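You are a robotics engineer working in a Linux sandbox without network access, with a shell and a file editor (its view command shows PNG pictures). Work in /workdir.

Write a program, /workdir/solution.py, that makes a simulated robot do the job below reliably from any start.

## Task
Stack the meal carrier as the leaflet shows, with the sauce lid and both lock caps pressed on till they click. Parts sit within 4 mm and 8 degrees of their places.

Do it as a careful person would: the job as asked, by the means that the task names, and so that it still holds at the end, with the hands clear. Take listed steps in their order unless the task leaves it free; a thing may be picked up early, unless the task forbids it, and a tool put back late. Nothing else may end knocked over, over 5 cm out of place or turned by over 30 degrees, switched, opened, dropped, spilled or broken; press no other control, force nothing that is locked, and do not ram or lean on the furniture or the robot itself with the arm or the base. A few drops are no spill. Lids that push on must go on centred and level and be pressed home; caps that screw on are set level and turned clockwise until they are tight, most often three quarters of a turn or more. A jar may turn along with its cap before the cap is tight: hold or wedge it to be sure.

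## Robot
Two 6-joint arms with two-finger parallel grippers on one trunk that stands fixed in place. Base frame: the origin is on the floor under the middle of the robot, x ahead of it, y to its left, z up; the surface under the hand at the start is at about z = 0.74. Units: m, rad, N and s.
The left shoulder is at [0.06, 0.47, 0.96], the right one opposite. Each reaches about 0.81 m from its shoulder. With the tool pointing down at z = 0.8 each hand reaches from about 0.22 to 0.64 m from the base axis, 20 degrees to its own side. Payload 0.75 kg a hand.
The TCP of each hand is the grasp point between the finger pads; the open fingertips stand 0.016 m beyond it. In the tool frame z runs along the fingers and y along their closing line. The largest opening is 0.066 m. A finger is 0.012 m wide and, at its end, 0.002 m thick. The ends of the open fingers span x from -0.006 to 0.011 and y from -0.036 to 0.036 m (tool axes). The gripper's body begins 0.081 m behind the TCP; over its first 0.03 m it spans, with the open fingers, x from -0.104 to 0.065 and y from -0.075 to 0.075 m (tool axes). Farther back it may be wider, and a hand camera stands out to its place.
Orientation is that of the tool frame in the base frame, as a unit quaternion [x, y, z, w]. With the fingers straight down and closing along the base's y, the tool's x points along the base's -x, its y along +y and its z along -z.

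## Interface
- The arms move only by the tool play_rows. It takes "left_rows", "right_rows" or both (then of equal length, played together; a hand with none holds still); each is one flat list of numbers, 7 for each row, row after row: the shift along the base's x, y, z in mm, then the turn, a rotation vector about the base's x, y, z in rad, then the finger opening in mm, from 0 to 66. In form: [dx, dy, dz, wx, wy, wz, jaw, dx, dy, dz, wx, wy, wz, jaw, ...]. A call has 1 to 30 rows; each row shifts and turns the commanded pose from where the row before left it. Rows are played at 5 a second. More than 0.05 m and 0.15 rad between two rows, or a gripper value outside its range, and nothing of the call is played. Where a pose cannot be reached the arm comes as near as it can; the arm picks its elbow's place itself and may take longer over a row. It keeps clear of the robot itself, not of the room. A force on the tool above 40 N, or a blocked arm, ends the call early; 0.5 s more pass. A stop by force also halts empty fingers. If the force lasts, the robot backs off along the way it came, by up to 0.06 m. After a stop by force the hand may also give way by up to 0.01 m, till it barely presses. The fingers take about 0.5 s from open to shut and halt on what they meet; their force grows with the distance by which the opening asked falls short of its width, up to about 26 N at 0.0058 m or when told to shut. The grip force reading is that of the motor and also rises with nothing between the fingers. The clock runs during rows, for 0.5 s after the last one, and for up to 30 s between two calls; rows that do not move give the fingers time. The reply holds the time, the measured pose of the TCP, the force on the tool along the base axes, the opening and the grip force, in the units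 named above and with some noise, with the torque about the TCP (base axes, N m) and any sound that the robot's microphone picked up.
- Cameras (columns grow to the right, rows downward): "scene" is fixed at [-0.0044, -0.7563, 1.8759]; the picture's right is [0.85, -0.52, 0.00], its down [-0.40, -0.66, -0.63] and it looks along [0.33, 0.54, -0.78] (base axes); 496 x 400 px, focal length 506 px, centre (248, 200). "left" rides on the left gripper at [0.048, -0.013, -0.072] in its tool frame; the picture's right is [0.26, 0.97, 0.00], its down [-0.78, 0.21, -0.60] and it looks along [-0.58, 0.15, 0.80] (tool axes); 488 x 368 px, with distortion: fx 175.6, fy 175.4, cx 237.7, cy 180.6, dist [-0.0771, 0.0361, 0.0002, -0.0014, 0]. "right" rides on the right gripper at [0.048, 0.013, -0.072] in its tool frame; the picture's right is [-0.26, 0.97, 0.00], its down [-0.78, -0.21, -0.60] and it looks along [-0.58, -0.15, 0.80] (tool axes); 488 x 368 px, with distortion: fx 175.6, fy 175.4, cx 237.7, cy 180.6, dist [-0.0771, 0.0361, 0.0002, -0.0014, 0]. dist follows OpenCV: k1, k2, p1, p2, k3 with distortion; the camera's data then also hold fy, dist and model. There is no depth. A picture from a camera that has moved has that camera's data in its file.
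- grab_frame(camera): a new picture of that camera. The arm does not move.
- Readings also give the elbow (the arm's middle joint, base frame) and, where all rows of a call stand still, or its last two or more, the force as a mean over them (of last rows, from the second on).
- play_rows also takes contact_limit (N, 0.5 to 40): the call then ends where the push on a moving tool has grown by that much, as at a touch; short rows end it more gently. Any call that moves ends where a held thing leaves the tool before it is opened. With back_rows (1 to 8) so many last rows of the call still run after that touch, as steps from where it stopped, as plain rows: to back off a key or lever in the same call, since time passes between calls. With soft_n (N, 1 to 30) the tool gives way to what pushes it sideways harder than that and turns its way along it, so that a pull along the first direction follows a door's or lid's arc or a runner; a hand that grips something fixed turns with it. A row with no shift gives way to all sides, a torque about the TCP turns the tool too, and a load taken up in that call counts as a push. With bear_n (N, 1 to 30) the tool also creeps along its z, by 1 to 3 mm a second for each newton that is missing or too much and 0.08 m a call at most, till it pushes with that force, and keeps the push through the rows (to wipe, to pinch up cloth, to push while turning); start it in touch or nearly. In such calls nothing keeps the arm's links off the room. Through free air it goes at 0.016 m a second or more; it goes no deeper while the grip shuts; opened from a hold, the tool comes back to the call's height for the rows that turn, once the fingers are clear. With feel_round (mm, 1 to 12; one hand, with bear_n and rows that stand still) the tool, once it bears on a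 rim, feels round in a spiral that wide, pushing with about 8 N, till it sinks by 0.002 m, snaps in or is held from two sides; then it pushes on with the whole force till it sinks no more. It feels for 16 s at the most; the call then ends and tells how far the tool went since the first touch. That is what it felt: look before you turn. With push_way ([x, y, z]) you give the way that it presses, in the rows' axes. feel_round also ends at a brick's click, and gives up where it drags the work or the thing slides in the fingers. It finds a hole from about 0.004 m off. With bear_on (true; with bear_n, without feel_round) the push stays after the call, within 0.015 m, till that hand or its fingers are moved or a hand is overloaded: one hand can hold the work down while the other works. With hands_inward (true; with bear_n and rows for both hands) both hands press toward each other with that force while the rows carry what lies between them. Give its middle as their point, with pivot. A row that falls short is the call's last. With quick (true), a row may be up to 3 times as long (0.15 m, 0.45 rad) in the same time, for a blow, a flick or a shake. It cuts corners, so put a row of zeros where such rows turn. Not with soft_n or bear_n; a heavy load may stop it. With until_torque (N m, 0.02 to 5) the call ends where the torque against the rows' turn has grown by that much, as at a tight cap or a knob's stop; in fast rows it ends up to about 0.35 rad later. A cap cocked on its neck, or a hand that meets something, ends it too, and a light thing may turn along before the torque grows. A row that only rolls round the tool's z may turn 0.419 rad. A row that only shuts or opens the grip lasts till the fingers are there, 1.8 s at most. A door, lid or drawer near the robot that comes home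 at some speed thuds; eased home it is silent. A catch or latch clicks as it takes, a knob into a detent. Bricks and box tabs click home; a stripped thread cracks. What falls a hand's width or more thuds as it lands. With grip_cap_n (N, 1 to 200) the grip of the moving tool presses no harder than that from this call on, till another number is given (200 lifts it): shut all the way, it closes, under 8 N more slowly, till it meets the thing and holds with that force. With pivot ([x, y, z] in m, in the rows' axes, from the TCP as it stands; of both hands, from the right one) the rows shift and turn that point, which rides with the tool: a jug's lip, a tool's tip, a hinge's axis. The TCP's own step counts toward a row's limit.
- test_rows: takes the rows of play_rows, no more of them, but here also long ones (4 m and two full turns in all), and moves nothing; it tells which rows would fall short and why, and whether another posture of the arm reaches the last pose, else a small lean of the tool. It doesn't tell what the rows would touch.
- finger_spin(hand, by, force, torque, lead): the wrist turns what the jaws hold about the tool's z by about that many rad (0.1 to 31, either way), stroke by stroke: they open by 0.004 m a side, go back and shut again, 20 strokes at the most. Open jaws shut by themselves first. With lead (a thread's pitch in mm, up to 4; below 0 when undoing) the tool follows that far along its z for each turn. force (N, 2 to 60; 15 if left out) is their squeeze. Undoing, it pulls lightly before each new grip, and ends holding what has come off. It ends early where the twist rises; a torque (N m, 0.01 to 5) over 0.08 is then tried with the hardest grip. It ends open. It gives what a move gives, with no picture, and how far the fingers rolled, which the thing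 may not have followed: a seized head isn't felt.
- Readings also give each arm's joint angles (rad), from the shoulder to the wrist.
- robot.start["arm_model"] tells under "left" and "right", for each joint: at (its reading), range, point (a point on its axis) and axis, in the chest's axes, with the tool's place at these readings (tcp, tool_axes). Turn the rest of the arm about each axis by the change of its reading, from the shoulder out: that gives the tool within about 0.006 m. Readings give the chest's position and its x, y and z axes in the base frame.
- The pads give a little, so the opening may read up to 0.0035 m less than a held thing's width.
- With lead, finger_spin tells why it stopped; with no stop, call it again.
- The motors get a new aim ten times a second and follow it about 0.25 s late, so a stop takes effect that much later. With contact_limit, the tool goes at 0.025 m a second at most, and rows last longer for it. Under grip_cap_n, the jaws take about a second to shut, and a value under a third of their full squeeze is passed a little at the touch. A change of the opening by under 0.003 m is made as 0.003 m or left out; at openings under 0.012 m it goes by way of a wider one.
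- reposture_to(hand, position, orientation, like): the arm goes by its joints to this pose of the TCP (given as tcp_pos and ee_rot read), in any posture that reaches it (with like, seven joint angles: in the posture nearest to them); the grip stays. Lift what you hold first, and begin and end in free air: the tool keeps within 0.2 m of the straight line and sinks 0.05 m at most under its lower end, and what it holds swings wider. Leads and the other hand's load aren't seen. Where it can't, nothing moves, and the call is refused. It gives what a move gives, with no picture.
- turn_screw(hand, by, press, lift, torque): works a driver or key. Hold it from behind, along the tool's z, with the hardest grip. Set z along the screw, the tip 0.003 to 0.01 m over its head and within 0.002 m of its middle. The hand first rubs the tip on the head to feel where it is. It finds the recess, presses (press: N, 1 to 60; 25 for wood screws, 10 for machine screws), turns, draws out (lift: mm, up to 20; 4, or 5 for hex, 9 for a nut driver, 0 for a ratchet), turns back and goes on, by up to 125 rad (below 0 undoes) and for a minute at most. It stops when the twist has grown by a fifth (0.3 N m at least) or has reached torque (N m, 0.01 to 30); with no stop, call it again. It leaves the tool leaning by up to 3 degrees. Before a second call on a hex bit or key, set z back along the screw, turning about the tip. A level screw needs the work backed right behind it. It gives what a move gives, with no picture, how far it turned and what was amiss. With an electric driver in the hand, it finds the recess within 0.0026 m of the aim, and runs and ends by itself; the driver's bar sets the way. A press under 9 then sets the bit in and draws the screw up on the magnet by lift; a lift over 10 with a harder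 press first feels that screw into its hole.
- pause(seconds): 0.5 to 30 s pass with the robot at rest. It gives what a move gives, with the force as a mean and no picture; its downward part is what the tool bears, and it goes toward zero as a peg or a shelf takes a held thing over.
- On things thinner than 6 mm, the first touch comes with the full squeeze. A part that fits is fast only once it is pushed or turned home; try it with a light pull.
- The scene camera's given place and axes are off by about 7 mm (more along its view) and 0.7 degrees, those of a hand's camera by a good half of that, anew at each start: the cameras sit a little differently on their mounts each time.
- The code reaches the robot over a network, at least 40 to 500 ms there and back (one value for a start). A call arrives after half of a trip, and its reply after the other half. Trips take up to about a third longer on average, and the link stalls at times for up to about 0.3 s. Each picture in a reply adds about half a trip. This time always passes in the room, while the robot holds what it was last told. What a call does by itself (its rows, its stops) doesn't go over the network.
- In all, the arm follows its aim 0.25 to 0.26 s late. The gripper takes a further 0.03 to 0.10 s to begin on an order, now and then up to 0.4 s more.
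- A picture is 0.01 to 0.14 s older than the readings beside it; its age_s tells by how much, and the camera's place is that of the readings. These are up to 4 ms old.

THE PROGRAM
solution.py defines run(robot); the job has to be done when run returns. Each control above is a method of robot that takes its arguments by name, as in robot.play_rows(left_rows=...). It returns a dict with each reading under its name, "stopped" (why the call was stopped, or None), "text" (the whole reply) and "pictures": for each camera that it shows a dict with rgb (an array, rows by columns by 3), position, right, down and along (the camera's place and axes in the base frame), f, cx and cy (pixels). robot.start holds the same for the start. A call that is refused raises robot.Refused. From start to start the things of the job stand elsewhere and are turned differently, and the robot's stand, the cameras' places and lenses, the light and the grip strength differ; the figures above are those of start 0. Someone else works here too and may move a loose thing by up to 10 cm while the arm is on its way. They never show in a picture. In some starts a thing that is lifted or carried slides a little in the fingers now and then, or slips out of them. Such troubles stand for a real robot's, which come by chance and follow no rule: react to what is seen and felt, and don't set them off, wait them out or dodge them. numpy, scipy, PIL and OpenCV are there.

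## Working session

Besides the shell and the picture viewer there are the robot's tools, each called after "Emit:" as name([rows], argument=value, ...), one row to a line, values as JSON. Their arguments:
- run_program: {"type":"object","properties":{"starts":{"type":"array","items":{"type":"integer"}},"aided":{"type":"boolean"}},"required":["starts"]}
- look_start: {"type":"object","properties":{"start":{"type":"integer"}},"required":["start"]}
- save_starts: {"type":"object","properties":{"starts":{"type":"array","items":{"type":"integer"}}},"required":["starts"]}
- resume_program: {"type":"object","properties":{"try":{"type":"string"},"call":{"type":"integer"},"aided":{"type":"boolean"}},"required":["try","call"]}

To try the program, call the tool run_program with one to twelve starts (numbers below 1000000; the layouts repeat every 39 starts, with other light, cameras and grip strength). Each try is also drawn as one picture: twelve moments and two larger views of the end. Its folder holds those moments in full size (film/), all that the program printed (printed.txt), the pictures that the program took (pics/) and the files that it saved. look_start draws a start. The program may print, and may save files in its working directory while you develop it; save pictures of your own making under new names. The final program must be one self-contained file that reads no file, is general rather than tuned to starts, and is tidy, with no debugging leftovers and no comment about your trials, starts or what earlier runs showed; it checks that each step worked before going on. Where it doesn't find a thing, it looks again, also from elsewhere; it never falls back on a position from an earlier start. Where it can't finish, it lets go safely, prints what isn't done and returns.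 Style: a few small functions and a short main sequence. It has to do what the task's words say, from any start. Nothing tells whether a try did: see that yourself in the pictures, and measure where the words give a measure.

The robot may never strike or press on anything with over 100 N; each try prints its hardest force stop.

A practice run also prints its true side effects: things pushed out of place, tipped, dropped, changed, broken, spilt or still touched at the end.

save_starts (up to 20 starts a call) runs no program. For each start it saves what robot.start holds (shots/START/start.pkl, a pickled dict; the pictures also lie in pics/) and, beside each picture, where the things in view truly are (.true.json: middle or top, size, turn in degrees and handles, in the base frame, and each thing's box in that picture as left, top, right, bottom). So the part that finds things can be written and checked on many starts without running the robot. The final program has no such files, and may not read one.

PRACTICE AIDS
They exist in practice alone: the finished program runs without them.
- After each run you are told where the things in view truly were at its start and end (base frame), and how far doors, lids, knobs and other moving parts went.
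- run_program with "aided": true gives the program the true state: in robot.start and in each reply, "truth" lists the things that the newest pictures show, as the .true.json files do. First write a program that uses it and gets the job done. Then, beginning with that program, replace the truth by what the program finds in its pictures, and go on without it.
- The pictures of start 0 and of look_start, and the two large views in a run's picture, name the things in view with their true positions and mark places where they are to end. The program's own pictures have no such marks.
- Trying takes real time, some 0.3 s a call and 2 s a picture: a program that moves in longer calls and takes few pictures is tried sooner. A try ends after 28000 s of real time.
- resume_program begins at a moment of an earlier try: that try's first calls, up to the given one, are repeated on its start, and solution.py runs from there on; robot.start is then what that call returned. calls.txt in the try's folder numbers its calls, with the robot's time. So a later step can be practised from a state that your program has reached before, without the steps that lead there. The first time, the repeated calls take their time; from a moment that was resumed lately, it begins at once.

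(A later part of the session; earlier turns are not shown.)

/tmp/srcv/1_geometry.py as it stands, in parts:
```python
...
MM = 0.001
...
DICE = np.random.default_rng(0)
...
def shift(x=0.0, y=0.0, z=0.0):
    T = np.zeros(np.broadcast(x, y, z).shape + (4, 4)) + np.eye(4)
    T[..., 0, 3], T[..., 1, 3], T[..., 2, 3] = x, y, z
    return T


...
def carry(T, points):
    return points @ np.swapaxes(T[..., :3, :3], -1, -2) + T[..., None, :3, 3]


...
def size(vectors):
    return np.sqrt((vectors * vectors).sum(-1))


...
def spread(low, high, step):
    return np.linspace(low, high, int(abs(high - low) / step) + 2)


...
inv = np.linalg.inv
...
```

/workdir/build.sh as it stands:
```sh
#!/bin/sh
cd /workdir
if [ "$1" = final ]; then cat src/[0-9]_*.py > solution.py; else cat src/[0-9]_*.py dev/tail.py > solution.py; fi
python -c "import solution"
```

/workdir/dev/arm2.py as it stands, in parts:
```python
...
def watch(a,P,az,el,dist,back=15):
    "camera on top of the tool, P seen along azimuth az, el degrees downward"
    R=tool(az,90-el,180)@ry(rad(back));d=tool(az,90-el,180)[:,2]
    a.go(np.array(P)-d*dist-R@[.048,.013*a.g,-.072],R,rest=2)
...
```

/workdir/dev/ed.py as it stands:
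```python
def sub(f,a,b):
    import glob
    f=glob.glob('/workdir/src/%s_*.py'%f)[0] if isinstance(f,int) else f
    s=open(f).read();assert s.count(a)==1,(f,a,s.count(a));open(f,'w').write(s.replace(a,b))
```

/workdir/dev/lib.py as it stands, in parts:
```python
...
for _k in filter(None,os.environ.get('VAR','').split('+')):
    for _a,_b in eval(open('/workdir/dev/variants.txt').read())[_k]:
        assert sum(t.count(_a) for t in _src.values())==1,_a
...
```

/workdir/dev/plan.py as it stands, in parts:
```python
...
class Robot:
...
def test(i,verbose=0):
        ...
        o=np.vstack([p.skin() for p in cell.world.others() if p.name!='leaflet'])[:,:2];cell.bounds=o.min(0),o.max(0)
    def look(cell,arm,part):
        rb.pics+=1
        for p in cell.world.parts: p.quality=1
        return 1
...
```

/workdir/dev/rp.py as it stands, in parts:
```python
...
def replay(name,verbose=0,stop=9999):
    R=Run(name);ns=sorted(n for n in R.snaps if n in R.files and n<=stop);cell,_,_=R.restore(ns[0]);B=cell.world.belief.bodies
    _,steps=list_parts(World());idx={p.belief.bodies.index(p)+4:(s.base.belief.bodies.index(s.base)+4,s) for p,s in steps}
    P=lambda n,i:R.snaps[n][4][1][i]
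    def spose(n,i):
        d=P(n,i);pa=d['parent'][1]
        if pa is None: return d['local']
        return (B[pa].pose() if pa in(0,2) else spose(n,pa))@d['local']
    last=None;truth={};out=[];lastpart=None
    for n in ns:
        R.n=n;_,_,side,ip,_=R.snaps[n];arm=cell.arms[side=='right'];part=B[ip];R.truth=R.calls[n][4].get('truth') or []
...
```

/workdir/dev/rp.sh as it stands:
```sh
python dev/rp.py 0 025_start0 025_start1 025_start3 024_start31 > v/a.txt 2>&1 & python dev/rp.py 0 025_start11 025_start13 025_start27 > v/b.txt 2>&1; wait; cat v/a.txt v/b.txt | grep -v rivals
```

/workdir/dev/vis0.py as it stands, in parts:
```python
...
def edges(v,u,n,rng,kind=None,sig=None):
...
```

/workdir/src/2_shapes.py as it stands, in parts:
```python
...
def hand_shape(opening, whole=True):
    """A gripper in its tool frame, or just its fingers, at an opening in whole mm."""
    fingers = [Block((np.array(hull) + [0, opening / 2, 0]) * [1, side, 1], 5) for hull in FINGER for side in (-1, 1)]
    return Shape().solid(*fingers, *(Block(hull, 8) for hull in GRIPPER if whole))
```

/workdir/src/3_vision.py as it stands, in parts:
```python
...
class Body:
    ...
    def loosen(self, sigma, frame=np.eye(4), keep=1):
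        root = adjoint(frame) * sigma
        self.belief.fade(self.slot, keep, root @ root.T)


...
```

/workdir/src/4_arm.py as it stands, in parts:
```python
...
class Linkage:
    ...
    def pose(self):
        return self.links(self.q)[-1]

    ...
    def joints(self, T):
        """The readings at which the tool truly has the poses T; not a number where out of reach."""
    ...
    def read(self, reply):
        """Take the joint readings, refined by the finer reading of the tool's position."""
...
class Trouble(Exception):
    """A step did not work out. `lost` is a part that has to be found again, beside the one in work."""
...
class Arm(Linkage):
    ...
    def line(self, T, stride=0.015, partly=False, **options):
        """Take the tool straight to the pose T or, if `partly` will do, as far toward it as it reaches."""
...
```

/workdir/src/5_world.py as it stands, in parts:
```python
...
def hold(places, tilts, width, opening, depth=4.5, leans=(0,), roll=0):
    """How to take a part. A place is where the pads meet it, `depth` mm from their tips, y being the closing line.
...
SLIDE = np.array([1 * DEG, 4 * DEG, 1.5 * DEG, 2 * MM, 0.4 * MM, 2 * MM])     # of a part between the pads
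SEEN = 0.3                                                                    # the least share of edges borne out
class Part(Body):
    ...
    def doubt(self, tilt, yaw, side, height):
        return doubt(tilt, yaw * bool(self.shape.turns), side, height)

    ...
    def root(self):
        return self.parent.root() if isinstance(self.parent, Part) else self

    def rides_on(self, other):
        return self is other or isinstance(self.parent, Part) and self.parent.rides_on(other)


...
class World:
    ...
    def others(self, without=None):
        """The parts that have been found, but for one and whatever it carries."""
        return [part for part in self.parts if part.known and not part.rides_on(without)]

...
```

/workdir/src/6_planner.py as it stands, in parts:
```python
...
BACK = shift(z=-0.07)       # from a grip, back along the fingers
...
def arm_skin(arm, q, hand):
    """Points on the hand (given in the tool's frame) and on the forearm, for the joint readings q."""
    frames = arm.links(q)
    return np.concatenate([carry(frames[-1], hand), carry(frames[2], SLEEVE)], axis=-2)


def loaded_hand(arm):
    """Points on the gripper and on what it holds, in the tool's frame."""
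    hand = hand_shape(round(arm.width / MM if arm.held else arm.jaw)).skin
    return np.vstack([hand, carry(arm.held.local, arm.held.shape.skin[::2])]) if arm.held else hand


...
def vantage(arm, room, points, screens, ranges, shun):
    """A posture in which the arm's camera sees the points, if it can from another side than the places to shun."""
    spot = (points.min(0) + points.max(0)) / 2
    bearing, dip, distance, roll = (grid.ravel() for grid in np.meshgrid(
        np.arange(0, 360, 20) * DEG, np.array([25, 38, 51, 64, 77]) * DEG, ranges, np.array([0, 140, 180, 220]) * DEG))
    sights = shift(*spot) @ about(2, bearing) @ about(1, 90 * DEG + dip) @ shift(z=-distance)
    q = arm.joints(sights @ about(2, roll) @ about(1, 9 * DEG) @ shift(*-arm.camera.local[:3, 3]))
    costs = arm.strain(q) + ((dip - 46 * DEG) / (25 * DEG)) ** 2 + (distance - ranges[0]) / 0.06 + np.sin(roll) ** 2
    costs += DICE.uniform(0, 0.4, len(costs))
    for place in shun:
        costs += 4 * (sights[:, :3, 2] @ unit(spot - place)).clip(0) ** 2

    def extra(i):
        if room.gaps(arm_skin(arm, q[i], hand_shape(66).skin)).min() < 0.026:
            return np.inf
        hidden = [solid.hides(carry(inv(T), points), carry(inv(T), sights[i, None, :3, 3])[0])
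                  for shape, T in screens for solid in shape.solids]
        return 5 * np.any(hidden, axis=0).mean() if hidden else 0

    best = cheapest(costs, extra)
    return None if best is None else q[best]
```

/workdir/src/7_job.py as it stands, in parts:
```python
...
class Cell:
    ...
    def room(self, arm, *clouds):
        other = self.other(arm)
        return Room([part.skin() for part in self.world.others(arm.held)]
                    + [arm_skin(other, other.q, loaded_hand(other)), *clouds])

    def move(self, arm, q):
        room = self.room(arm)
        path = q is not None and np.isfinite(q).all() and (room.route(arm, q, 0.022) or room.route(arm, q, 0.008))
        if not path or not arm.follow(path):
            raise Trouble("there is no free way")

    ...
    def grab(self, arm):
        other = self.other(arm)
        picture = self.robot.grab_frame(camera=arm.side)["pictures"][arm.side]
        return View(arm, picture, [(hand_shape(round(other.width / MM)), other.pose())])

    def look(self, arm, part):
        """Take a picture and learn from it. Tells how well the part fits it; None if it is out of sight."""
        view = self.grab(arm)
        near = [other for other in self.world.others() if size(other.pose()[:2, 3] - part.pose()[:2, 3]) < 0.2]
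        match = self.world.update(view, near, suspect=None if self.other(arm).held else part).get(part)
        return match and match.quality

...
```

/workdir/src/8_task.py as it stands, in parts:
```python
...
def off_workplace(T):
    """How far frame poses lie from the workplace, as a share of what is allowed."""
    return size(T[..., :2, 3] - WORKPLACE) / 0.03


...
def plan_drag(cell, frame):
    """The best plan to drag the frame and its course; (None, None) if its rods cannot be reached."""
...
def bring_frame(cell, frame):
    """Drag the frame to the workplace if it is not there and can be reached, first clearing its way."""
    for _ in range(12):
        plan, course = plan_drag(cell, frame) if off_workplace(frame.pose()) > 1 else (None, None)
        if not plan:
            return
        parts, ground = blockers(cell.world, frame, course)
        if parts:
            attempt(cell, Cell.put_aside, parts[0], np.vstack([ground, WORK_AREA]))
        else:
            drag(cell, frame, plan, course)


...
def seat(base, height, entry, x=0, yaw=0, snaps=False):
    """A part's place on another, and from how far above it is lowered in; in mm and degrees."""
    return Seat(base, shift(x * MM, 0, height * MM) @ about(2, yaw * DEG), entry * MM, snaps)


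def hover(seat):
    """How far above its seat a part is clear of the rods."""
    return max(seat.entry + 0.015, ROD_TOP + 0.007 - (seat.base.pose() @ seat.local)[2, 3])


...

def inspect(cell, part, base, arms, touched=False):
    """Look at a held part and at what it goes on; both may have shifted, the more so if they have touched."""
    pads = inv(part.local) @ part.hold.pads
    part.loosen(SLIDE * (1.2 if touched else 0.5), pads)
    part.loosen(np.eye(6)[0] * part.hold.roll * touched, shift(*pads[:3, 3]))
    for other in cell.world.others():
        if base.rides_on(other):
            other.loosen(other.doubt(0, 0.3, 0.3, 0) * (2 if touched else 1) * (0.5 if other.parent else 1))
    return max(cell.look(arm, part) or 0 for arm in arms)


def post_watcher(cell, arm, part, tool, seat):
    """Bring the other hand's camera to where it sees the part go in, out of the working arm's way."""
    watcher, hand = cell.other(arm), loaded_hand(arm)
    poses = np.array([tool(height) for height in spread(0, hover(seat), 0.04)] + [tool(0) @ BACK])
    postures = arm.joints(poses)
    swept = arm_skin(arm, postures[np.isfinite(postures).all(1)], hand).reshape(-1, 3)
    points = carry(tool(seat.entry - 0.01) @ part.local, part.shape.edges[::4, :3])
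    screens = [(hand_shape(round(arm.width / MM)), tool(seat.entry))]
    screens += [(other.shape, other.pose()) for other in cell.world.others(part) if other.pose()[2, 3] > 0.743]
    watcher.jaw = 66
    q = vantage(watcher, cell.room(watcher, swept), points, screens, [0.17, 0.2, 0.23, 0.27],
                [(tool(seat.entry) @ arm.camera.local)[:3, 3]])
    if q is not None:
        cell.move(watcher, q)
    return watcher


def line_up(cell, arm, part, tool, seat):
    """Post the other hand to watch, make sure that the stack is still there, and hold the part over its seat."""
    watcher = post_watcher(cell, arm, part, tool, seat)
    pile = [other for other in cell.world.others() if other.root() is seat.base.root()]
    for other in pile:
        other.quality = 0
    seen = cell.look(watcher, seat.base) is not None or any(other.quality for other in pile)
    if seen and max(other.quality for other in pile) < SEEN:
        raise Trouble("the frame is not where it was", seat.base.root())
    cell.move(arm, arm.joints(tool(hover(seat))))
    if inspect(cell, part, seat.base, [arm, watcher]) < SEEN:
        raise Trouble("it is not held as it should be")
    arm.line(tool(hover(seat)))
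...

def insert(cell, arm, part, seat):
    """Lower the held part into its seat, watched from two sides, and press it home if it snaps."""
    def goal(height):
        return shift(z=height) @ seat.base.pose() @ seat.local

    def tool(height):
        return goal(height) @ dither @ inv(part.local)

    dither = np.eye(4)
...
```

```bash
cd /workdir; python - <<'EOF'
import sys;sys.path.insert(0,'/workdir/dev')
from ed import sub
sub(6,"    costs += DICE.uniform(0, 0.4, len(costs))\n","    costs += DICE.uniform(0, 0.4, len(costs)) + 0.5 * (size(q - arm.q) > 0.1)\n")
sub(7,'''    def look(self, arm, part):
        """Take a picture and learn from it. Tells how well the part fits it; None if it is out of sight."""
        view = self.grab(arm)
        near = [other for other in self.world.others() if size(other.pose()[:2, 3] - part.pose()[:2, 3]) < 0.2]
''','''    def look(self, arm, part, around=None):
        """Take a picture and learn from what is near. Tells how well the part fits it; None if it is out of sight."""
        view, middle = self.grab(arm), (around or part).pose()[:2, 3]
        near = [other for other in self.world.others() if size(other.pose()[:2, 3] - middle) < 0.2]
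''')
s=open('src/8_task.py').read()
a=s.index('def inspect(');b=s.index('def insert(')
s=s[:a]+'''def inspect(cell, part, base, arms, touched=False):
    """Look at a held part and at the stack; both may have shifted, the more so if they have touched."""
    pads = inv(part.local) @ part.hold.pads
    part.loosen(SLIDE * (1.2 if touched else 0.5), pads)
    part.loosen(np.eye(6)[0] * part.hold.roll * touched, shift(*pads[:3, 3]))
    pile = [other for other in cell.world.others() if other.root() is base.root()]
    for other in pile:
        other.quality = 0
        if base.rides_on(other):
            other.loosen(other.doubt(0, 0.3, 0.3, 0) * (2 if touched else 1) * (0.5 if other.parent else 1))
    seen = max(cell.look(arm, part, base) or 0 for arm in arms)
    if 0 < max(other.quality for other in pile) < 0.25:
        raise Trouble("the frame is not where it was", base.root())
    return seen


def post_watcher(cell, arm, part, tool, seat):
    """Bring the other hand's camera to where it sees the part go in, out of the working arm's way."""
    watcher, hand = cell.other(arm), loaded_hand(arm)
    postures = arm.joints(np.array([tool(height) for height in spread(hover(seat), 0, 0.04)] + [tool(0) @ BACK]))
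    postures = np.vstack([postures, np.linspace(arm.q, postures[0], 6)])
    swept = arm_skin(arm, postures[np.isfinite(postures).all(1)], hand).reshape(-1, 3)
    points = carry(tool(seat.entry - 0.01) @ part.local, part.shape.edges[::4, :3])
    screens = [(hand_shape(round(arm.width / MM)), tool(seat.entry))]
    screens += [(other.shape, other.pose()) for other in cell.world.others(part) if other.pose()[2, 3] > 0.743]
    watcher.jaw = 66
    q = vantage(watcher, cell.room(watcher, swept), points, screens, [0.17, 0.2, 0.23, 0.27],
                [(tool(seat.entry) @ arm.camera.local)[:3, 3]])
    with contextlib.suppress(Trouble):
        cell.move(watcher, q)
    return watcher


def line_up(cell, arm, part, tool, seat):
    """Make sure that the stack is still there, hold the part over its seat, and post the other hand to watch."""
    inspect(cell, part, seat.base, [post_watcher(cell, arm, part, tool, seat)])
    cell.move(arm, arm.joints(tool(hover(seat))))
    watcher = post_watcher(cell, arm, part, tool, seat)
    if inspect(cell, part, seat.base, [arm, watcher]) < SEEN:
        raise Trouble("it is not held as it should be")
    arm.line(tool(hover(seat)))
    return watcher


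'''+s[b:]
s=s.replace('''    for _ in range(12):
        plan, course = plan_drag(cell, frame) if off_workplace(frame.pose()) > 1 else (None, None)
''','''    leeway = 2 if any(part.parent is frame for part in cell.world.parts) else 1
    for _ in range(12):
        plan, course = plan_drag(cell, frame) if off_workplace(frame.pose()) > leeway else (None, None)
''')
open('src/8_task.py','w').write(s)
sub('dev/plan.py','def look(cell,arm,part):','def look(cell,arm,part,around=None):')
sub('dev/rp.py','_,steps=list_parts','steps=list_parts')
EOF
(python dev/plan.py "[10,35,8,17]" 1 &  python dev/plan.py "[0,6,20,31]" 1; wait)
```

```text
0 ( lid:l25 ) ( han:l15 ) fra:l60 pot:l25 div:r15 lid:l25 pot:l0 st:r0 sl:r0 lid:r25 pot:l0 lid:r15 han:l15 cap:r15 cap:r15 sim 628 pics 171 cpu 27
10 ( lid:l15 ) ( han:l15 ) fra:l45 pot:l25 div:r15 lid:l0 pot:l0 ( st:r43 ) st:r0 ( sl:r33 ) sl:r0 lid:r25 pot:l0 lid:r15 han:l15 cap:r15 cap:r15 sim 697 pics 183 cpu 49
6 ( han:l0 ) fra:r45 pot:l12 div:r17~7 lid:r0 pot:l0 st:r0 sl:r0 lid:r43 pot:l0 lid:r15 han:l15 cap:r15 cap:r15 sim 607 pics 165 cpu 24
20 ( pot:l0 ) ( han:r0 ) fra:r45 pot:l25 div:r15 lid:r0 pot:l0 st:r0 sl:r0 lid:r25 pot:l0 lid:r15 han:r15 cap:r33 cap:r15 sim 624 pics 171 cpu 26
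35 ( han:l0 ) fra:r45 pot:l12 div:r15 lid:r0 pot:l12 st:r0 ( sl:r15 ) sl:r0 lid:r25 pot:l0 lid:r15 han:l15 cap:r15 ( cap:r35 ) cap:r15 sim 662 pics 177 cpu 35
31 ( han:l0 ) ( st:l0 ) fra:r45 pot:l12 div:r15 lid:r0 pot:l0 st:l0 ( sl:r15 ) sl:r0 lid:r25 pot:l0 lid:r15 han:l15 cap:r43 cap:r15 sim 655 pics 177 cpu 35
8 ( pot:l0 ) ( han:r0 ) fra:r45 pot:l12 div:r15 lid:r25 pot:l12 st:r0 sl:r0 lid:r25 pot:l0 lid:r15 han:r25 cap:r15 cap:r33 sim 620 pics 171 cpu 29
17 ( han:l0 ) fra:r60 pot:l25 div:r15 lid:r25 pot:l0 ( st:r33 ) st:r0 ( sl:r25 ) sl:r0 lid:r25 pot:l0 lid:r15 han:l15 cap:r15 ( cap:r35 ) cap:r15 sim 686 pics 183 cpu 34
```

```bash
cd /workdir; python - <<'EOF'
import sys;sys.path.insert(0,'/workdir/dev')
from ed import sub
sub(7,'is nowhere to be seen")','is nowhere to be seen", part)')
EOF
./build.sh
```

```text
(no output)
```

Emit:
run_program(starts=[113,8,18,19,20,21,22,23,24], aided=true)

```text
start 113: the program ran to its end; ended at 962 s after 542 calls; force stops 0; side effects: none; picture: runs/028_start113/film.png
truly, at the start (base frame, m): carrier frame middle [0.51, -0.01, 0.839], turned -90.0 degrees; blue carrier pot middle [0.424, 0.178, 0.767], turned -89.0 degrees; yellow carrier pot middle [0.614, 0.181, 0.767], turned 176.0 degrees; red carrier pot middle [0.544, 0.381, 0.767], turned -43.0 degrees; carrier lid middle [0.388, -0.178, 0.748], turned 89.0 degrees; carrier lid middle [0.611, -0.184, 0.748], turned -76.0 degrees; carrier lid middle [0.361, -0.439, 0.748], turned 174.0 degrees; pot divider middle [0.585, -0.36, 0.766], turned -90.0 degrees; sauce tub middle [0.516, -0.335, 0.763], turned 178.0 degrees; carrier handle middle [0.304, 0.016, 0.762], turned -84.0 degrees; sauce lid middle [0.685, -0.36, 0.745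], turned 10.0 degrees; lock cap middle [0.526, -0.51, 0.75], turned 58.0 degrees; lock cap middle [0.527, -0.452, 0.749], turned -179.0 degrees; drying board middle [0.535, -0.36, 0.751], turned -90.0 degrees
truly, at the end (base frame, m): carrier frame middle [0.317, 0.009, 0.839], turned -15.0 degrees; blue carrier pot middle [0.318, 0.009, 0.772], turned -15.0 degrees; yellow carrier pot middle [0.318, 0.009, 0.829], turned 165.0 degrees; red carrier pot middle [0.317, 0.009, 0.886], turned 166.0 degrees; carrier lid middle [0.316, 0.009, 0.908], turned -165.0 degrees; carrier lid middle [0.318, 0.01, 0.794], turned -31.0 degrees; carrier lid middle [0.318, 0.009, 0.851], turned 68.0 degrees; carrier handle middle [0.316, 0.009, 0.938], turned 165.0 degrees; lock cap middle [0.248, 0.027, 0.935], turned 179.0 degrees; lock cap middle [0.386, -0.009, 0.935], turned -97.0 degrees; drying board middle [0.536, -0.36, 0.751], turned -90.0 degrees; white pizza box lid flap middle [0.45, -0.675, 0.741], turned to 0.0 degrees (shut 90.0, open 0.0)
truly, parts that move: white pizza box lid flap turns from 90 (shut) to 0 (open) degrees: 0 at the start, 0 to 0 on the way, 0 at the end; white pizza box lid turns from 90 (shut) to 0 (open) degrees: 0 at the start, 0 to 0 on the way, 0 at the end; white pizza box right lid wing turns from 90 (shut) to 0 (open) degrees: 0 at the start, 0 to 0 on the way, 0 at the end; white pizza box left lid wing turns from 90 (shut) to 0 (open) degrees: 0 at the start, 0 to 0 on the way, 0 at the end

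start 8: the program ran to its end; ended at 955 s after 516 calls; force stops 0; side effects: none; picture: runs/028_start8/film.png
truly, at the start (base frame, m): carrier frame middle [0.485, -0.087, 0.839], turned -88.0 degrees; blue carrier pot middle [0.312, 0.136, 0.767], turned 87.0 degrees; yellow carrier pot middle [0.516, 0.09, 0.767], turned 9.0 degrees; red carrier pot middle [0.525, 0.302, 0.767], turned 0.0 degrees; carrier lid middle [0.302, -0.224, 0.748], turned -89.0 degrees; carrier lid middle [0.561, -0.26, 0.748], turned 178.0 degrees; carrier lid middle [0.298, -0.371, 0.748], turned -93.0 degrees; pot divider middle [0.535, -0.41, 0.766], turned -90.0 degrees; sauce tub middle [0.482, -0.428, 0.763], turned 18.0 degrees; carrier handle middle [0.362, -0.051, 0.762], turned -72.0 degrees; sauce lid middle [0.336, -0.52, 0.745], turned 140.0 degrees; lock cap middle [0.458, -0.527, 0.75], turned 41.0 degrees; lock cap middle [0.695, -0.286, 0.75], turned -151.0 degrees; drying board middle [0.485, -0.41, 0.751], turned -90.0 degrees
truly, at the end (base frame, m): carrier frame middle [0.318, 0.007, 0.839], turned -37.0 degrees; blue carrier pot middle [0.319, 0.007, 0.772], turned 143.0 degrees; yellow carrier pot middle [0.318, 0.006, 0.829], turned -37.0 degrees; red carrier pot middle [0.318, 0.006, 0.886], turned -37.0 degrees; carrier lid middle [0.319, 0.008, 0.794], turned -6.0 degrees; carrier lid middle [0.317, 0.007, 0.851], turned -98.0 degrees; carrier lid middle [0.318, 0.006, 0.908], turned 65.0 degrees; carrier handle middle [0.318, 0.007, 0.938], turned -37.0 degrees; lock cap middle [0.374, -0.035, 0.935], turned 40.0 degrees; lock cap middle [0.261, 0.05, 0.935], turned -53.0 degrees; drying board middle [0.486, -0.41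, 0.751], turned -90.0 degrees; white pizza box lid flap middle [0.4, -0.725, 0.741], turned to 0.0 degrees (shut 90.0, open 0.0)
truly, parts that move: white pizza box lid flap turns from 90 (shut) to 0 (open) degrees: 0 at the start, 0 to 0 on the way, 0 at the end; white pizza box right lid wing turns from 90 (shut) to 0 (open) degrees: 0 at the start, 0 to 0 on the way, 0 at the end; white pizza box lid turns from 90 (shut) to 0 (open) degrees: 0 at the start, 0 to 0 on the way, 0 at the end; white pizza box left lid wing turns from 90 (shut) to 0 (open) degrees: 0 at the start, 0 to 0 on the way, 0 at the end

start 18: the program ran to its end; ended at 1009 s after 465 calls; force stops 0; side effects: none; picture: runs/028_start18/film.png
truly, at the start (base frame, m): carrier frame middle [0.376, 0.038, 0.839], turned -83.0 degrees; blue carrier pot middle [0.26, 0.384, 0.767], turned -98.0 degrees; yellow carrier pot middle [0.523, 0.267, 0.767], turned -91.0 degrees; red carrier pot middle [0.522, 0.459, 0.767], turned -173.0 degrees; carrier lid middle [0.246, -0.126, 0.748], turned -90.0 degrees; carrier lid middle [0.468, -0.143, 0.748], turned -84.0 degrees; carrier lid middle [0.287, -0.322, 0.748], turned -89.0 degrees; pot divider middle [0.52, -0.349, 0.766], turned -89.0 degrees; sauce tub middle [0.489, 0.082, 0.754], turned 144.0 degrees; carrier handle middle [0.352, 0.237, 0.762], turned -4.0 degrees; sauce lid middle [0.316, -0.467, 0.745], turned -64.0 degrees; lock cap middle [0.549, -0.327, 0.759], turned -55.0 degrees; lock cap middle [0.658, -0.142, 0.75], turned 119.0 degrees; meal carrier leaflet middle [0.708, 0.131, 0.873], turned -86.0 degrees
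truly, at the end (base frame, m): carrier frame middle [0.316, 0.004, 0.839], turned -39.0 degrees; blue carrier pot middle [0.317, 0.004, 0.772], turned -39.0 degrees; yellow carrier pot middle [0.316, 0.003, 0.829], turned 141.0 degrees; red carrier pot middle [0.316, 0.004, 0.886], turned 141.0 degrees; carrier lid middle [0.316, 0.003, 0.851], turned -173.0 degrees; carrier lid middle [0.316, 0.003, 0.908], turned -19.0 degrees; carrier lid middle [0.317, 0.004, 0.794], turned 82.0 degrees; carrier handle middle [0.316, 0.004, 0.938], turned -39.0 degrees; lock cap middle [0.261, 0.049, 0.935], turned 112.0 degrees; lock cap middle [0.371, -0.04, 0.935], turned -174.0 degrees; drying board middle [0.47, -0.35, 0.751], turned -89.0 degrees; white pizza box lid flap middle [0.35, -0.625, 0.741], turned to 0.0 degrees (shut 90.0, open 0.0); white pizza box left lid wing middle [0.254, -0.722, 0.741], turned to 0.0 degrees (shut 90.0, open 0.0); white pizza box lid middle [0.35, -0.725, 0.741], turned to 0.0 degrees (shut 90.0, open 0.0)
truly, parts that move: white pizza box lid flap turns from 90 (shut) to 0 (open) degrees: 0 at the start, 0 to 0 on the way, 0 at the end; white pizza box left lid wing turns from 90 (shut) to 0 (open) degrees: 0 at the start, 0 to 0 on the way, 0 at the end; white pizza box right lid wing turns from 90 (shut) to 0 (open) degrees: 0 at the start, 0 to 0 on the way, 0 at the end; white pizza box lid turns from 90 (shut) to 0 (open) degrees: 0 at the start, 0 to 0 on the way, 0 at the end

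start 19: the program ran to its end; ended at 958 s after 566 calls; force stops 0; side effects: none; picture: runs/028_start19/film.png
truly, at the start (base frame, m): carrier frame middle [0.596, -0.117, 0.839], turned 74.0 degrees; blue carrier pot middle [0.34, 0.079, 0.767], turned -82.0 degrees; yellow carrier pot middle [0.533, 0.087, 0.767], turned -87.0 degrees; red carrier pot middle [0.57, 0.311, 0.767], turned 149.0 degrees; carrier lid middle [0.349, -0.291, 0.748], turned -95.0 degrees; carrier lid middle [0.546, -0.302, 0.748], turned -170.0 degrees; carrier lid middle [0.366, -0.436, 0.748], turned -89.0 degrees; pot divider middle [0.585, -0.46, 0.766], turned -90.0 degrees; sauce tub middle [0.723, -0.421, 0.754], turned -105.0 degrees; carrier handle middle [0.319, -0.122, 0.762], turned -74.0 degrees; sauce lid middle [0.387, -0.586, 0.745], turned 153.0 degrees; lock cap middle [0.391, -0.073, 0.75], turned -101.0 degrees; lock cap middle [0.552, -0.513, 0.759], turned 101.0 degrees; drying board middle [0.535, -0.46, 0.751], turned -90.0 degrees
truly, at the end (base frame, m): carrier frame middle [0.313, 0.014, 0.839], turned 163.0 degrees; blue carrier pot middle [0.314, 0.015, 0.772], turned -17.0 degrees; yellow carrier pot middle [0.314, 0.015, 0.829], turned 163.0 degrees; red carrier pot middle [0.314, 0.013, 0.886], turned 163.0 degrees; carrier lid middle [0.314, 0.015, 0.851], turned -40.0 degrees; carrier lid middle [0.313, 0.013, 0.908], turned -83.0 degrees; carrier lid middle [0.315, 0.015, 0.794], turned -123.0 degrees; carrier handle middle [0.313, 0.014, 0.938], turned -17.0 degrees; lock cap middle [0.246, 0.035, 0.935], turned 106.0 degrees; lock cap middle [0.381, -0.007, 0.935], turned 36.0 degrees; drying board middle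 [0.535, -0.46, 0.751], turned -90.0 degrees
truly, parts that move: white pizza box lid flap turns from 90 (shut) to 0 (open) degrees: 0 at the start, 0 to 0 on the way, 0 at the end; white pizza box lid turns from 90 (shut) to 0 (open) degrees: 0 at the start, 0 to 0 on the way, 0 at the end; white pizza box left lid wing turns from 90 (shut) to 0 (open) degrees: 0 at the start, 0 to 0 on the way, 0 at the end; white pizza box right lid wing turns from 90 (shut) to 0 (open) degrees: 0 at the start, 0 to 0 on the way, 0 at the end

start 20: the program ran to its end; ended at 781 s after 493 calls; force stops 0; side effects: none; picture: runs/028_start20/film.png
truly, at the start (base frame, m): carrier frame middle [0.51, -0.01, 0.839], turned -90.0 degrees; blue carrier pot middle [0.358, 0.103, 0.767], turned -81.0 degrees; yellow carrier pot middle [0.584, 0.199, 0.767], turned 91.0 degrees; red carrier pot middle [0.408, 0.32, 0.767], turned -36.0 degrees; carrier lid middle [0.355, -0.185, 0.748], turned -90.0 degrees; carrier lid middle [0.566, -0.181, 0.748], turned 15.0 degrees; carrier lid middle [0.355, -0.332, 0.748], turned -97.0 degrees; pot divider middle [0.639, -0.345, 0.766], turned -89.0 degrees; sauce tub middle [0.398, -0.455, 0.754], turned 23.0 degrees; carrier handle middle [0.355, -0.055, 0.762], turned -151.0 degrees; sauce lid middle [0.587, -0.339, 0.754], turned -104.0 degrees; lock cap middle [0.736, -0.388, 0.75], turned 141.0 degrees; lock cap middle [0.461, -0.127, 0.75], turned 79.0 degrees; drying board middle [0.589, -0.345, 0.751], turned -89.0 degrees
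truly, at the end (base frame, m): carrier frame middle [0.319, 0.007, 0.839], turned -18.0 degrees; blue carrier pot middle [0.319, 0.006, 0.772], turned -18.0 degrees; yellow carrier pot middle [0.32, 0.007, 0.829], turned -18.0 degrees; red carrier pot middle [0.319, 0.006, 0.886], turned 162.0 degrees; carrier lid middle [0.319, 0.006, 0.908], turned 148.0 degrees; carrier lid middle [0.319, 0.006, 0.794], turned 87.0 degrees; carrier lid middle [0.32, 0.008, 0.851], turned -25.0 degrees; carrier handle middle [0.319, 0.007, 0.938], turned -18.0 degrees; lock cap middle [0.386, -0.016, 0.935], turned -115.0 degrees; lock cap middle [0.251, 0.029, 0.935], turned 104.0 degrees; white pizza box lid flap middle [0.45, -0.675, 0.741], turned to 0.0 degrees (shut 90.0, open 0.0); drying board middle [0.589, -0.345, 0.751], turned -89.0 degrees
truly, parts that move: white pizza box lid flap turns from 90 (shut) to 0 (open) degrees: 0 at the start, 0 to 0 on the way, 0 at the end; white pizza box lid turns from 90 (shut) to 0 (open) degrees: 0 at the start, 0 to 0 on the way, 0 at the end; white pizza box right lid wing turns from 90 (shut) to 0 (open) degrees: 0 at the start, 0 to 0 on the way, 0 at the end; white pizza box left lid wing turns from 90 (shut) to 0 (open) degrees: 0 at the start, 0 to 0 on the way, 0 at the end

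start 21: the program ran to its end; ended at 846 s after 508 calls; force stops 0; side effects: none; picture: runs/028_start21/film.png
truly, at the start (base frame, m): carrier frame middle [0.563, -0.053, 0.839], turned -80.0 degrees; blue carrier pot middle [0.35, 0.144, 0.767], turned -88.0 degrees; yellow carrier pot middle [0.511, 0.182, 0.767], turned -91.0 degrees; red carrier pot middle [0.327, 0.354, 0.767], turned -149.0 degrees; carrier lid middle [0.312, -0.232, 0.748], turned -79.0 degrees; carrier lid middle [0.471, -0.247, 0.748], turned 71.0 degrees; carrier lid middle [0.291, -0.391, 0.748], turned -86.0 degrees; pot divider middle [0.642, -0.44, 0.766], turned -97.0 degrees; sauce tub middle [0.283, -0.503, 0.754], turned 3.0 degrees; carrier handle middle [0.311, -0.056, 0.762], turned -118.0 degrees; sauce lid middle [0.589, -0.373, 0.754], turned -11.0 degrees; lock cap middle [0.62, -0.206, 0.75], turned 61.0 degrees; lock cap middle [0.47, -0.437, 0.75], turned 11.0 degrees
truly, at the end (base frame, m): carrier frame middle [0.32, -0.01, 0.839], turned -3.0 degrees; blue carrier pot middle [0.321, -0.01, 0.772], turned -3.0 degrees; yellow carrier pot middle [0.319, -0.01, 0.829], turned 177.0 degrees; red carrier pot middle [0.321, -0.009, 0.886], turned -3.0 degrees; carrier lid middle [0.321, -0.009, 0.794], turned -172.0 degrees; carrier lid middle [0.32, -0.008, 0.908], turned 128.0 degrees; carrier lid middle [0.318, -0.01, 0.851], turned -179.0 degrees; carrier handle middle [0.32, -0.01, 0.938], turned -3.0 degrees; lock cap middle [0.391, -0.013, 0.935], turned 41.0 degrees; lock cap middle [0.249, -0.006, 0.935], turned 150.0 degrees; drying board middle [0.593, -0.433, 0.751], turned -97.0 degrees; white pizza box lid flap middle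 [0.4, -0.725, 0.741], turned to 0.0 degrees (shut 90.0, open 0.0)
truly, parts that move: white pizza box lid flap turns from 90 (shut) to 0 (open) degrees: 0 at the start, 0 to 0 on the way, 0 at the end; white pizza box right lid wing turns from 90 (shut) to 0 (open) degrees: 0 at the start, 0 to 0 on the way, 0 at the end; white pizza box left lid wing turns from 90 (shut) to 0 (open) degrees: 0 at the start, 0 to 0 on the way, 0 at the end; white pizza box lid turns from 90 (shut) to 0 (open) degrees: 0 at the start, 0 to 0 on the way, 0 at the end

start 22: the program ran to its end; ended at 1530 s after 903 calls; force stops 0; side effects: none; picture: runs/028_start22/film.png
truly, at the start (base frame, m): carrier frame middle [0.486, 0.032, 0.839], turned -96.0 degrees; blue carrier pot middle [0.35, 0.232, 0.767], turned -87.0 degrees; yellow carrier pot middle [0.537, 0.26, 0.767], turned -90.0 degrees; red carrier pot middle [0.324, 0.436, 0.767], turned -142.0 degrees; carrier lid middle [0.296, -0.124, 0.748], turned -88.0 degrees; carrier lid middle [0.508, -0.139, 0.748], turned -84.0 degrees; carrier lid middle [0.292, -0.294, 0.748], turned -164.0 degrees; pot divider middle [0.535, -0.31, 0.766], turned -90.0 degrees; sauce tub middle [0.631, -0.224, 0.754], turned 62.0 degrees; carrier handle middle [0.339, 0.035, 0.762], turned -78.0 degrees; sauce lid middle [0.417, -0.256, 0.754], turned -92.0 degrees; lock cap middle [0.415, -0.088, 0.75], turned 97.0 degrees; lock cap middle [0.411, -0.378, 0.759], turned -123.0 degrees; drying board middle [0.485, -0.31, 0.751], turned -90.0 degrees; white pizza box lid flap middle [0.4, -0.625, 0.741], turned to 0.0 degrees (shut 90.0, open 0.0); meal carrier leaflet middle [0.727, 0.047, 0.873],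 turned -94.0 degrees
truly, at the end (base frame, m): carrier frame middle [0.329, 0.007, 0.839], turned -159.0 degrees; blue carrier pot middle [0.33, 0.007, 0.772], turned -159.0 degrees; yellow carrier pot middle [0.329, 0.006, 0.829], turned -159.0 degrees; red carrier pot middle [0.33, 0.008, 0.886], turned 21.0 degrees; carrier lid middle [0.33, 0.008, 0.908], turned -158.0 degrees; carrier lid middle [0.331, 0.007, 0.794], turned 42.0 degrees; carrier lid middle [0.329, 0.006, 0.851], turned 128.0 degrees; carrier handle middle [0.329, 0.007, 0.938], turned -159.0 degrees; lock cap middle [0.395, 0.033, 0.935], turned -2.0 degrees; lock cap middle [0.324, -0.203, 0.75], turned 100.0 degrees; white pizza box lid flap middle [0.4, -0.625, 0.741], turned to 0.0 degrees (shut 90.0, open 0.0); drying board middle [0.483, -0.309, 0.751], turned -90.0 degrees; white pizza box left lid wing middle [0.304, -0.722, 0.741], turned to 0.0 degrees (shut 90.0, open 0.0); white pizza box lid middle [0.4, -0.726, 0.741], turned to 0.0 degrees (shut 90.0, open 0.0)
truly, parts that move: white pizza box lid flap turns from 90 (shut) to 0 (open) degrees: 0 at the start, 0 to 0 on the way, 0 at the end; white pizza box left lid wing turns from 90 (shut) to 0 (open) degrees: 0 at the start, 0 to 0 on the way, 0 at the end; white pizza box right lid wing turns from 90 (shut) to 0 (open) degrees: 0 at the start, 0 to 0 on the way, 0 at the end; white pizza box lid turns from 90 (shut) to 0 (open) degrees: 0 at the start, 0 to 0 on the way, 0 at the end
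lid: it is not where it was
lock cap: it does not go in
lock cap: it does not go in
lock cap: it does not go in
lock cap: it does not go in
lock cap: it does not go in
Stopped: gave up on the lock cap. Not stacked: lock cap.

start 23: the program ran to its end; ended at 1380 s after 619 calls; force stops 0; side effects: none; picture: runs/028_start23/film.png
truly, at the start (base frame, m): carrier frame middle [0.584, 0.091, 0.839], turned -3.0 degrees; blue carrier pot middle [0.368, 0.314, 0.767], turned -180.0 degrees; yellow carrier pot middle [0.554, 0.302, 0.767], turned -103.0 degrees; red carrier pot middle [0.461, 0.49, 0.767], turned 165.0 degrees; carrier lid middle [0.35, -0.075, 0.748], turned -82.0 degrees; carrier lid middle [0.563, -0.085, 0.748], turned 0.0 degrees; carrier lid middle [0.33, -0.233, 0.748], turned -87.0 degrees; pot divider middle [0.585, -0.26, 0.766], turned -90.0 degrees; sauce tub middle [0.363, -0.377, 0.754], turned 29.0 degrees; carrier handle middle [0.383, 0.102, 0.762], turned -116.0 degrees; sauce lid middle [0.697, -0.223, 0.745], turned 9.0 degrees; lock cap middle [0.464, -0.052, 0.75], turned 72.0 degrees; lock cap middle [0.666, -0.313, 0.75], turned -53.0 degrees; drying board middle [0.535, -0.26, 0.751], turned -90.0 degrees
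truly, at the end (base frame, m): carrier frame middle [0.313, -0.001, 0.839], turned 18.0 degrees; blue carrier pot middle [0.314, -0.001, 0.772], turned -162.0 degrees; yellow carrier pot middle [0.313, -0.002, 0.829], turned -162.0 degrees; red carrier pot middle [0.313, -0.001, 0.886], turned -162.0 degrees; carrier lid middle [0.314, -0.001, 0.794], turned -110.0 degrees; carrier lid middle [0.313, -0.001, 0.851], turned -156.0 degrees; carrier handle middle [0.386, 0.206, 0.75], turned -17.0 degrees; lock cap middle [0.666, -0.313, 0.75], turned -53.0 degrees; white pizza box lid flap middle [0.45, -0.575, 0.741], turned to 0.0 degrees (shut 90.0, open 0.0); white pizza box left lid wing middle [0.354, -0.672, 0.741], turned to 0.0 degrees (shut 90.0, open 0.0); white pizza box lid middle [0.45, -0.675, 0.741], turned to 0.0 degrees (shut 90.0, open 0.0); drying board middle [0.534, -0.26, 0.751], turned -90.0 degrees
truly, parts that move: white pizza box lid flap turns from 90 (shut) to 0 (open) degrees: 0 at the start, 0 to 0 on the way, 0 at the end; white pizza box left lid wing turns from 90 (shut) to 0 (open) degrees: 0 at the start, 0 to 0 on the way, 0 at the end; white pizza box lid turns from 90 (shut) to 0 (open) degrees: 0 at the start, 0 to 0 on the way, 0 at the end; white pizza box right lid wing turns from 90 (shut) to 0 (open) degrees: 0 at the start, 0 to 0 on the way, 0 at the end; white pizza box left back ear turns from 90 (shut) to 0 (open) degrees: 0 at the start, 0 to 0 on the way, 0 at the end
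yellow pot: it is not where it was
red pot: it slipped out of the fingers
handle: it slipped out of the fingers
handle: the handle is nowhere to be seen
handle: the handle is nowhere to be seen
handle: the handle is nowhere to be seen
handle: the handle is nowhere to be seen
Stopped: gave up on the handle. Not stacked: handle, lock cap, lock cap.

start 24: the program ran to its end; ended at 901 s after 545 calls; force stops 0; side effects: none; picture: runs/028_start24/film.png
truly, at the start (base frame, m): carrier frame middle [0.581, 0.096, 0.839], turned -175.0 degrees; blue carrier pot middle [0.354, 0.287, 0.767], turned -111.0 degrees; yellow carrier pot middle [0.551, 0.306, 0.767], turned -97.0 degrees; red carrier pot middle [0.504, 0.511, 0.767], turned 143.0 degrees; carrier lid middle [0.401, -0.099, 0.748], turned 94.0 degrees; carrier lid middle [0.563, -0.064, 0.748], turned 81.0 degrees; carrier lid middle [0.342, -0.274, 0.748], turned -104.0 degrees; pot divider middle [0.585, -0.26, 0.766], turned -90.0 degrees; sauce tub middle [0.707, -0.164, 0.754], turned 167.0 degrees; carrier handle middle [0.413, 0.077, 0.762], turned -84.0 degrees; sauce lid middle [0.555, -0.43, 0.745], turned 157.0 degrees; lock cap middle [0.467, -0.273, 0.759], turned 66.0 degrees; lock cap middle [0.375, -0.38, 0.75], turned 59.0 degrees; drying board middle [0.535, -0.26, 0.751], turned -90.0 degrees; meal carrier leaflet middle [0.807, 0.171, 0.873], turned -91.0 degrees
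truly, at the end (base frame, m): carrier frame middle [0.306, -0.014, 0.839], turned -161.0 degrees; blue carrier pot middle [0.307, -0.015, 0.772], turned 19.0 degrees; yellow carrier pot middle [0.307, -0.014, 0.829], turned -161.0 degrees; red carrier pot middle [0.306, -0.013, 0.886], turned 19.0 degrees; carrier lid middle [0.307, -0.015, 0.794], turned -21.0 degrees; carrier lid middle [0.307, -0.014, 0.851], turned 175.0 degrees; carrier lid middle [0.306, -0.013, 0.908], turned 166.0 degrees; carrier handle middle [0.306, -0.015, 0.938], turned 19.0 degrees; lock cap middle [0.239, -0.037, 0.935], turned -23.0 degrees; lock cap middle [0.373, 0.009, 0.935], turned -175.0 degrees; white pizza box lid flap middle [0.45, -0.575, 0.741], turned to 0.0 degrees (shut 90.0, open 0.0); white pizza box left lid wing middle [0.354, -0.672, 0.741], turned to 0.0 degrees (shut 90.0, open 0.0); white pizza box lid middle [0.45, -0.676, 0.741], turned to 0.0 degrees (shut 90.0, open 0.0); drying board middle [0.535, -0.26, 0.751], turned -90.0 degrees
truly, parts that move: white pizza box lid flap turns from 90 (shut) to 0 (open) degrees: 0 at the start, 0 to 0 on the way, 0 at the end; white pizza box left lid wing turns from 90 (shut) to 0 (open) degrees: 0 at the start, 0 to 0 on the way, 0 at the end; white pizza box lid turns from 90 (shut) to 0 (open) degrees: 0 at the start, 0 to 0 on the way, 0 at the end; white pizza box right lid wing turns from 90 (shut) to 0 (open) degrees: 0 at the start, 0 to 0 on the way, 0 at the end
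lid: it slipped out of the fingers
```

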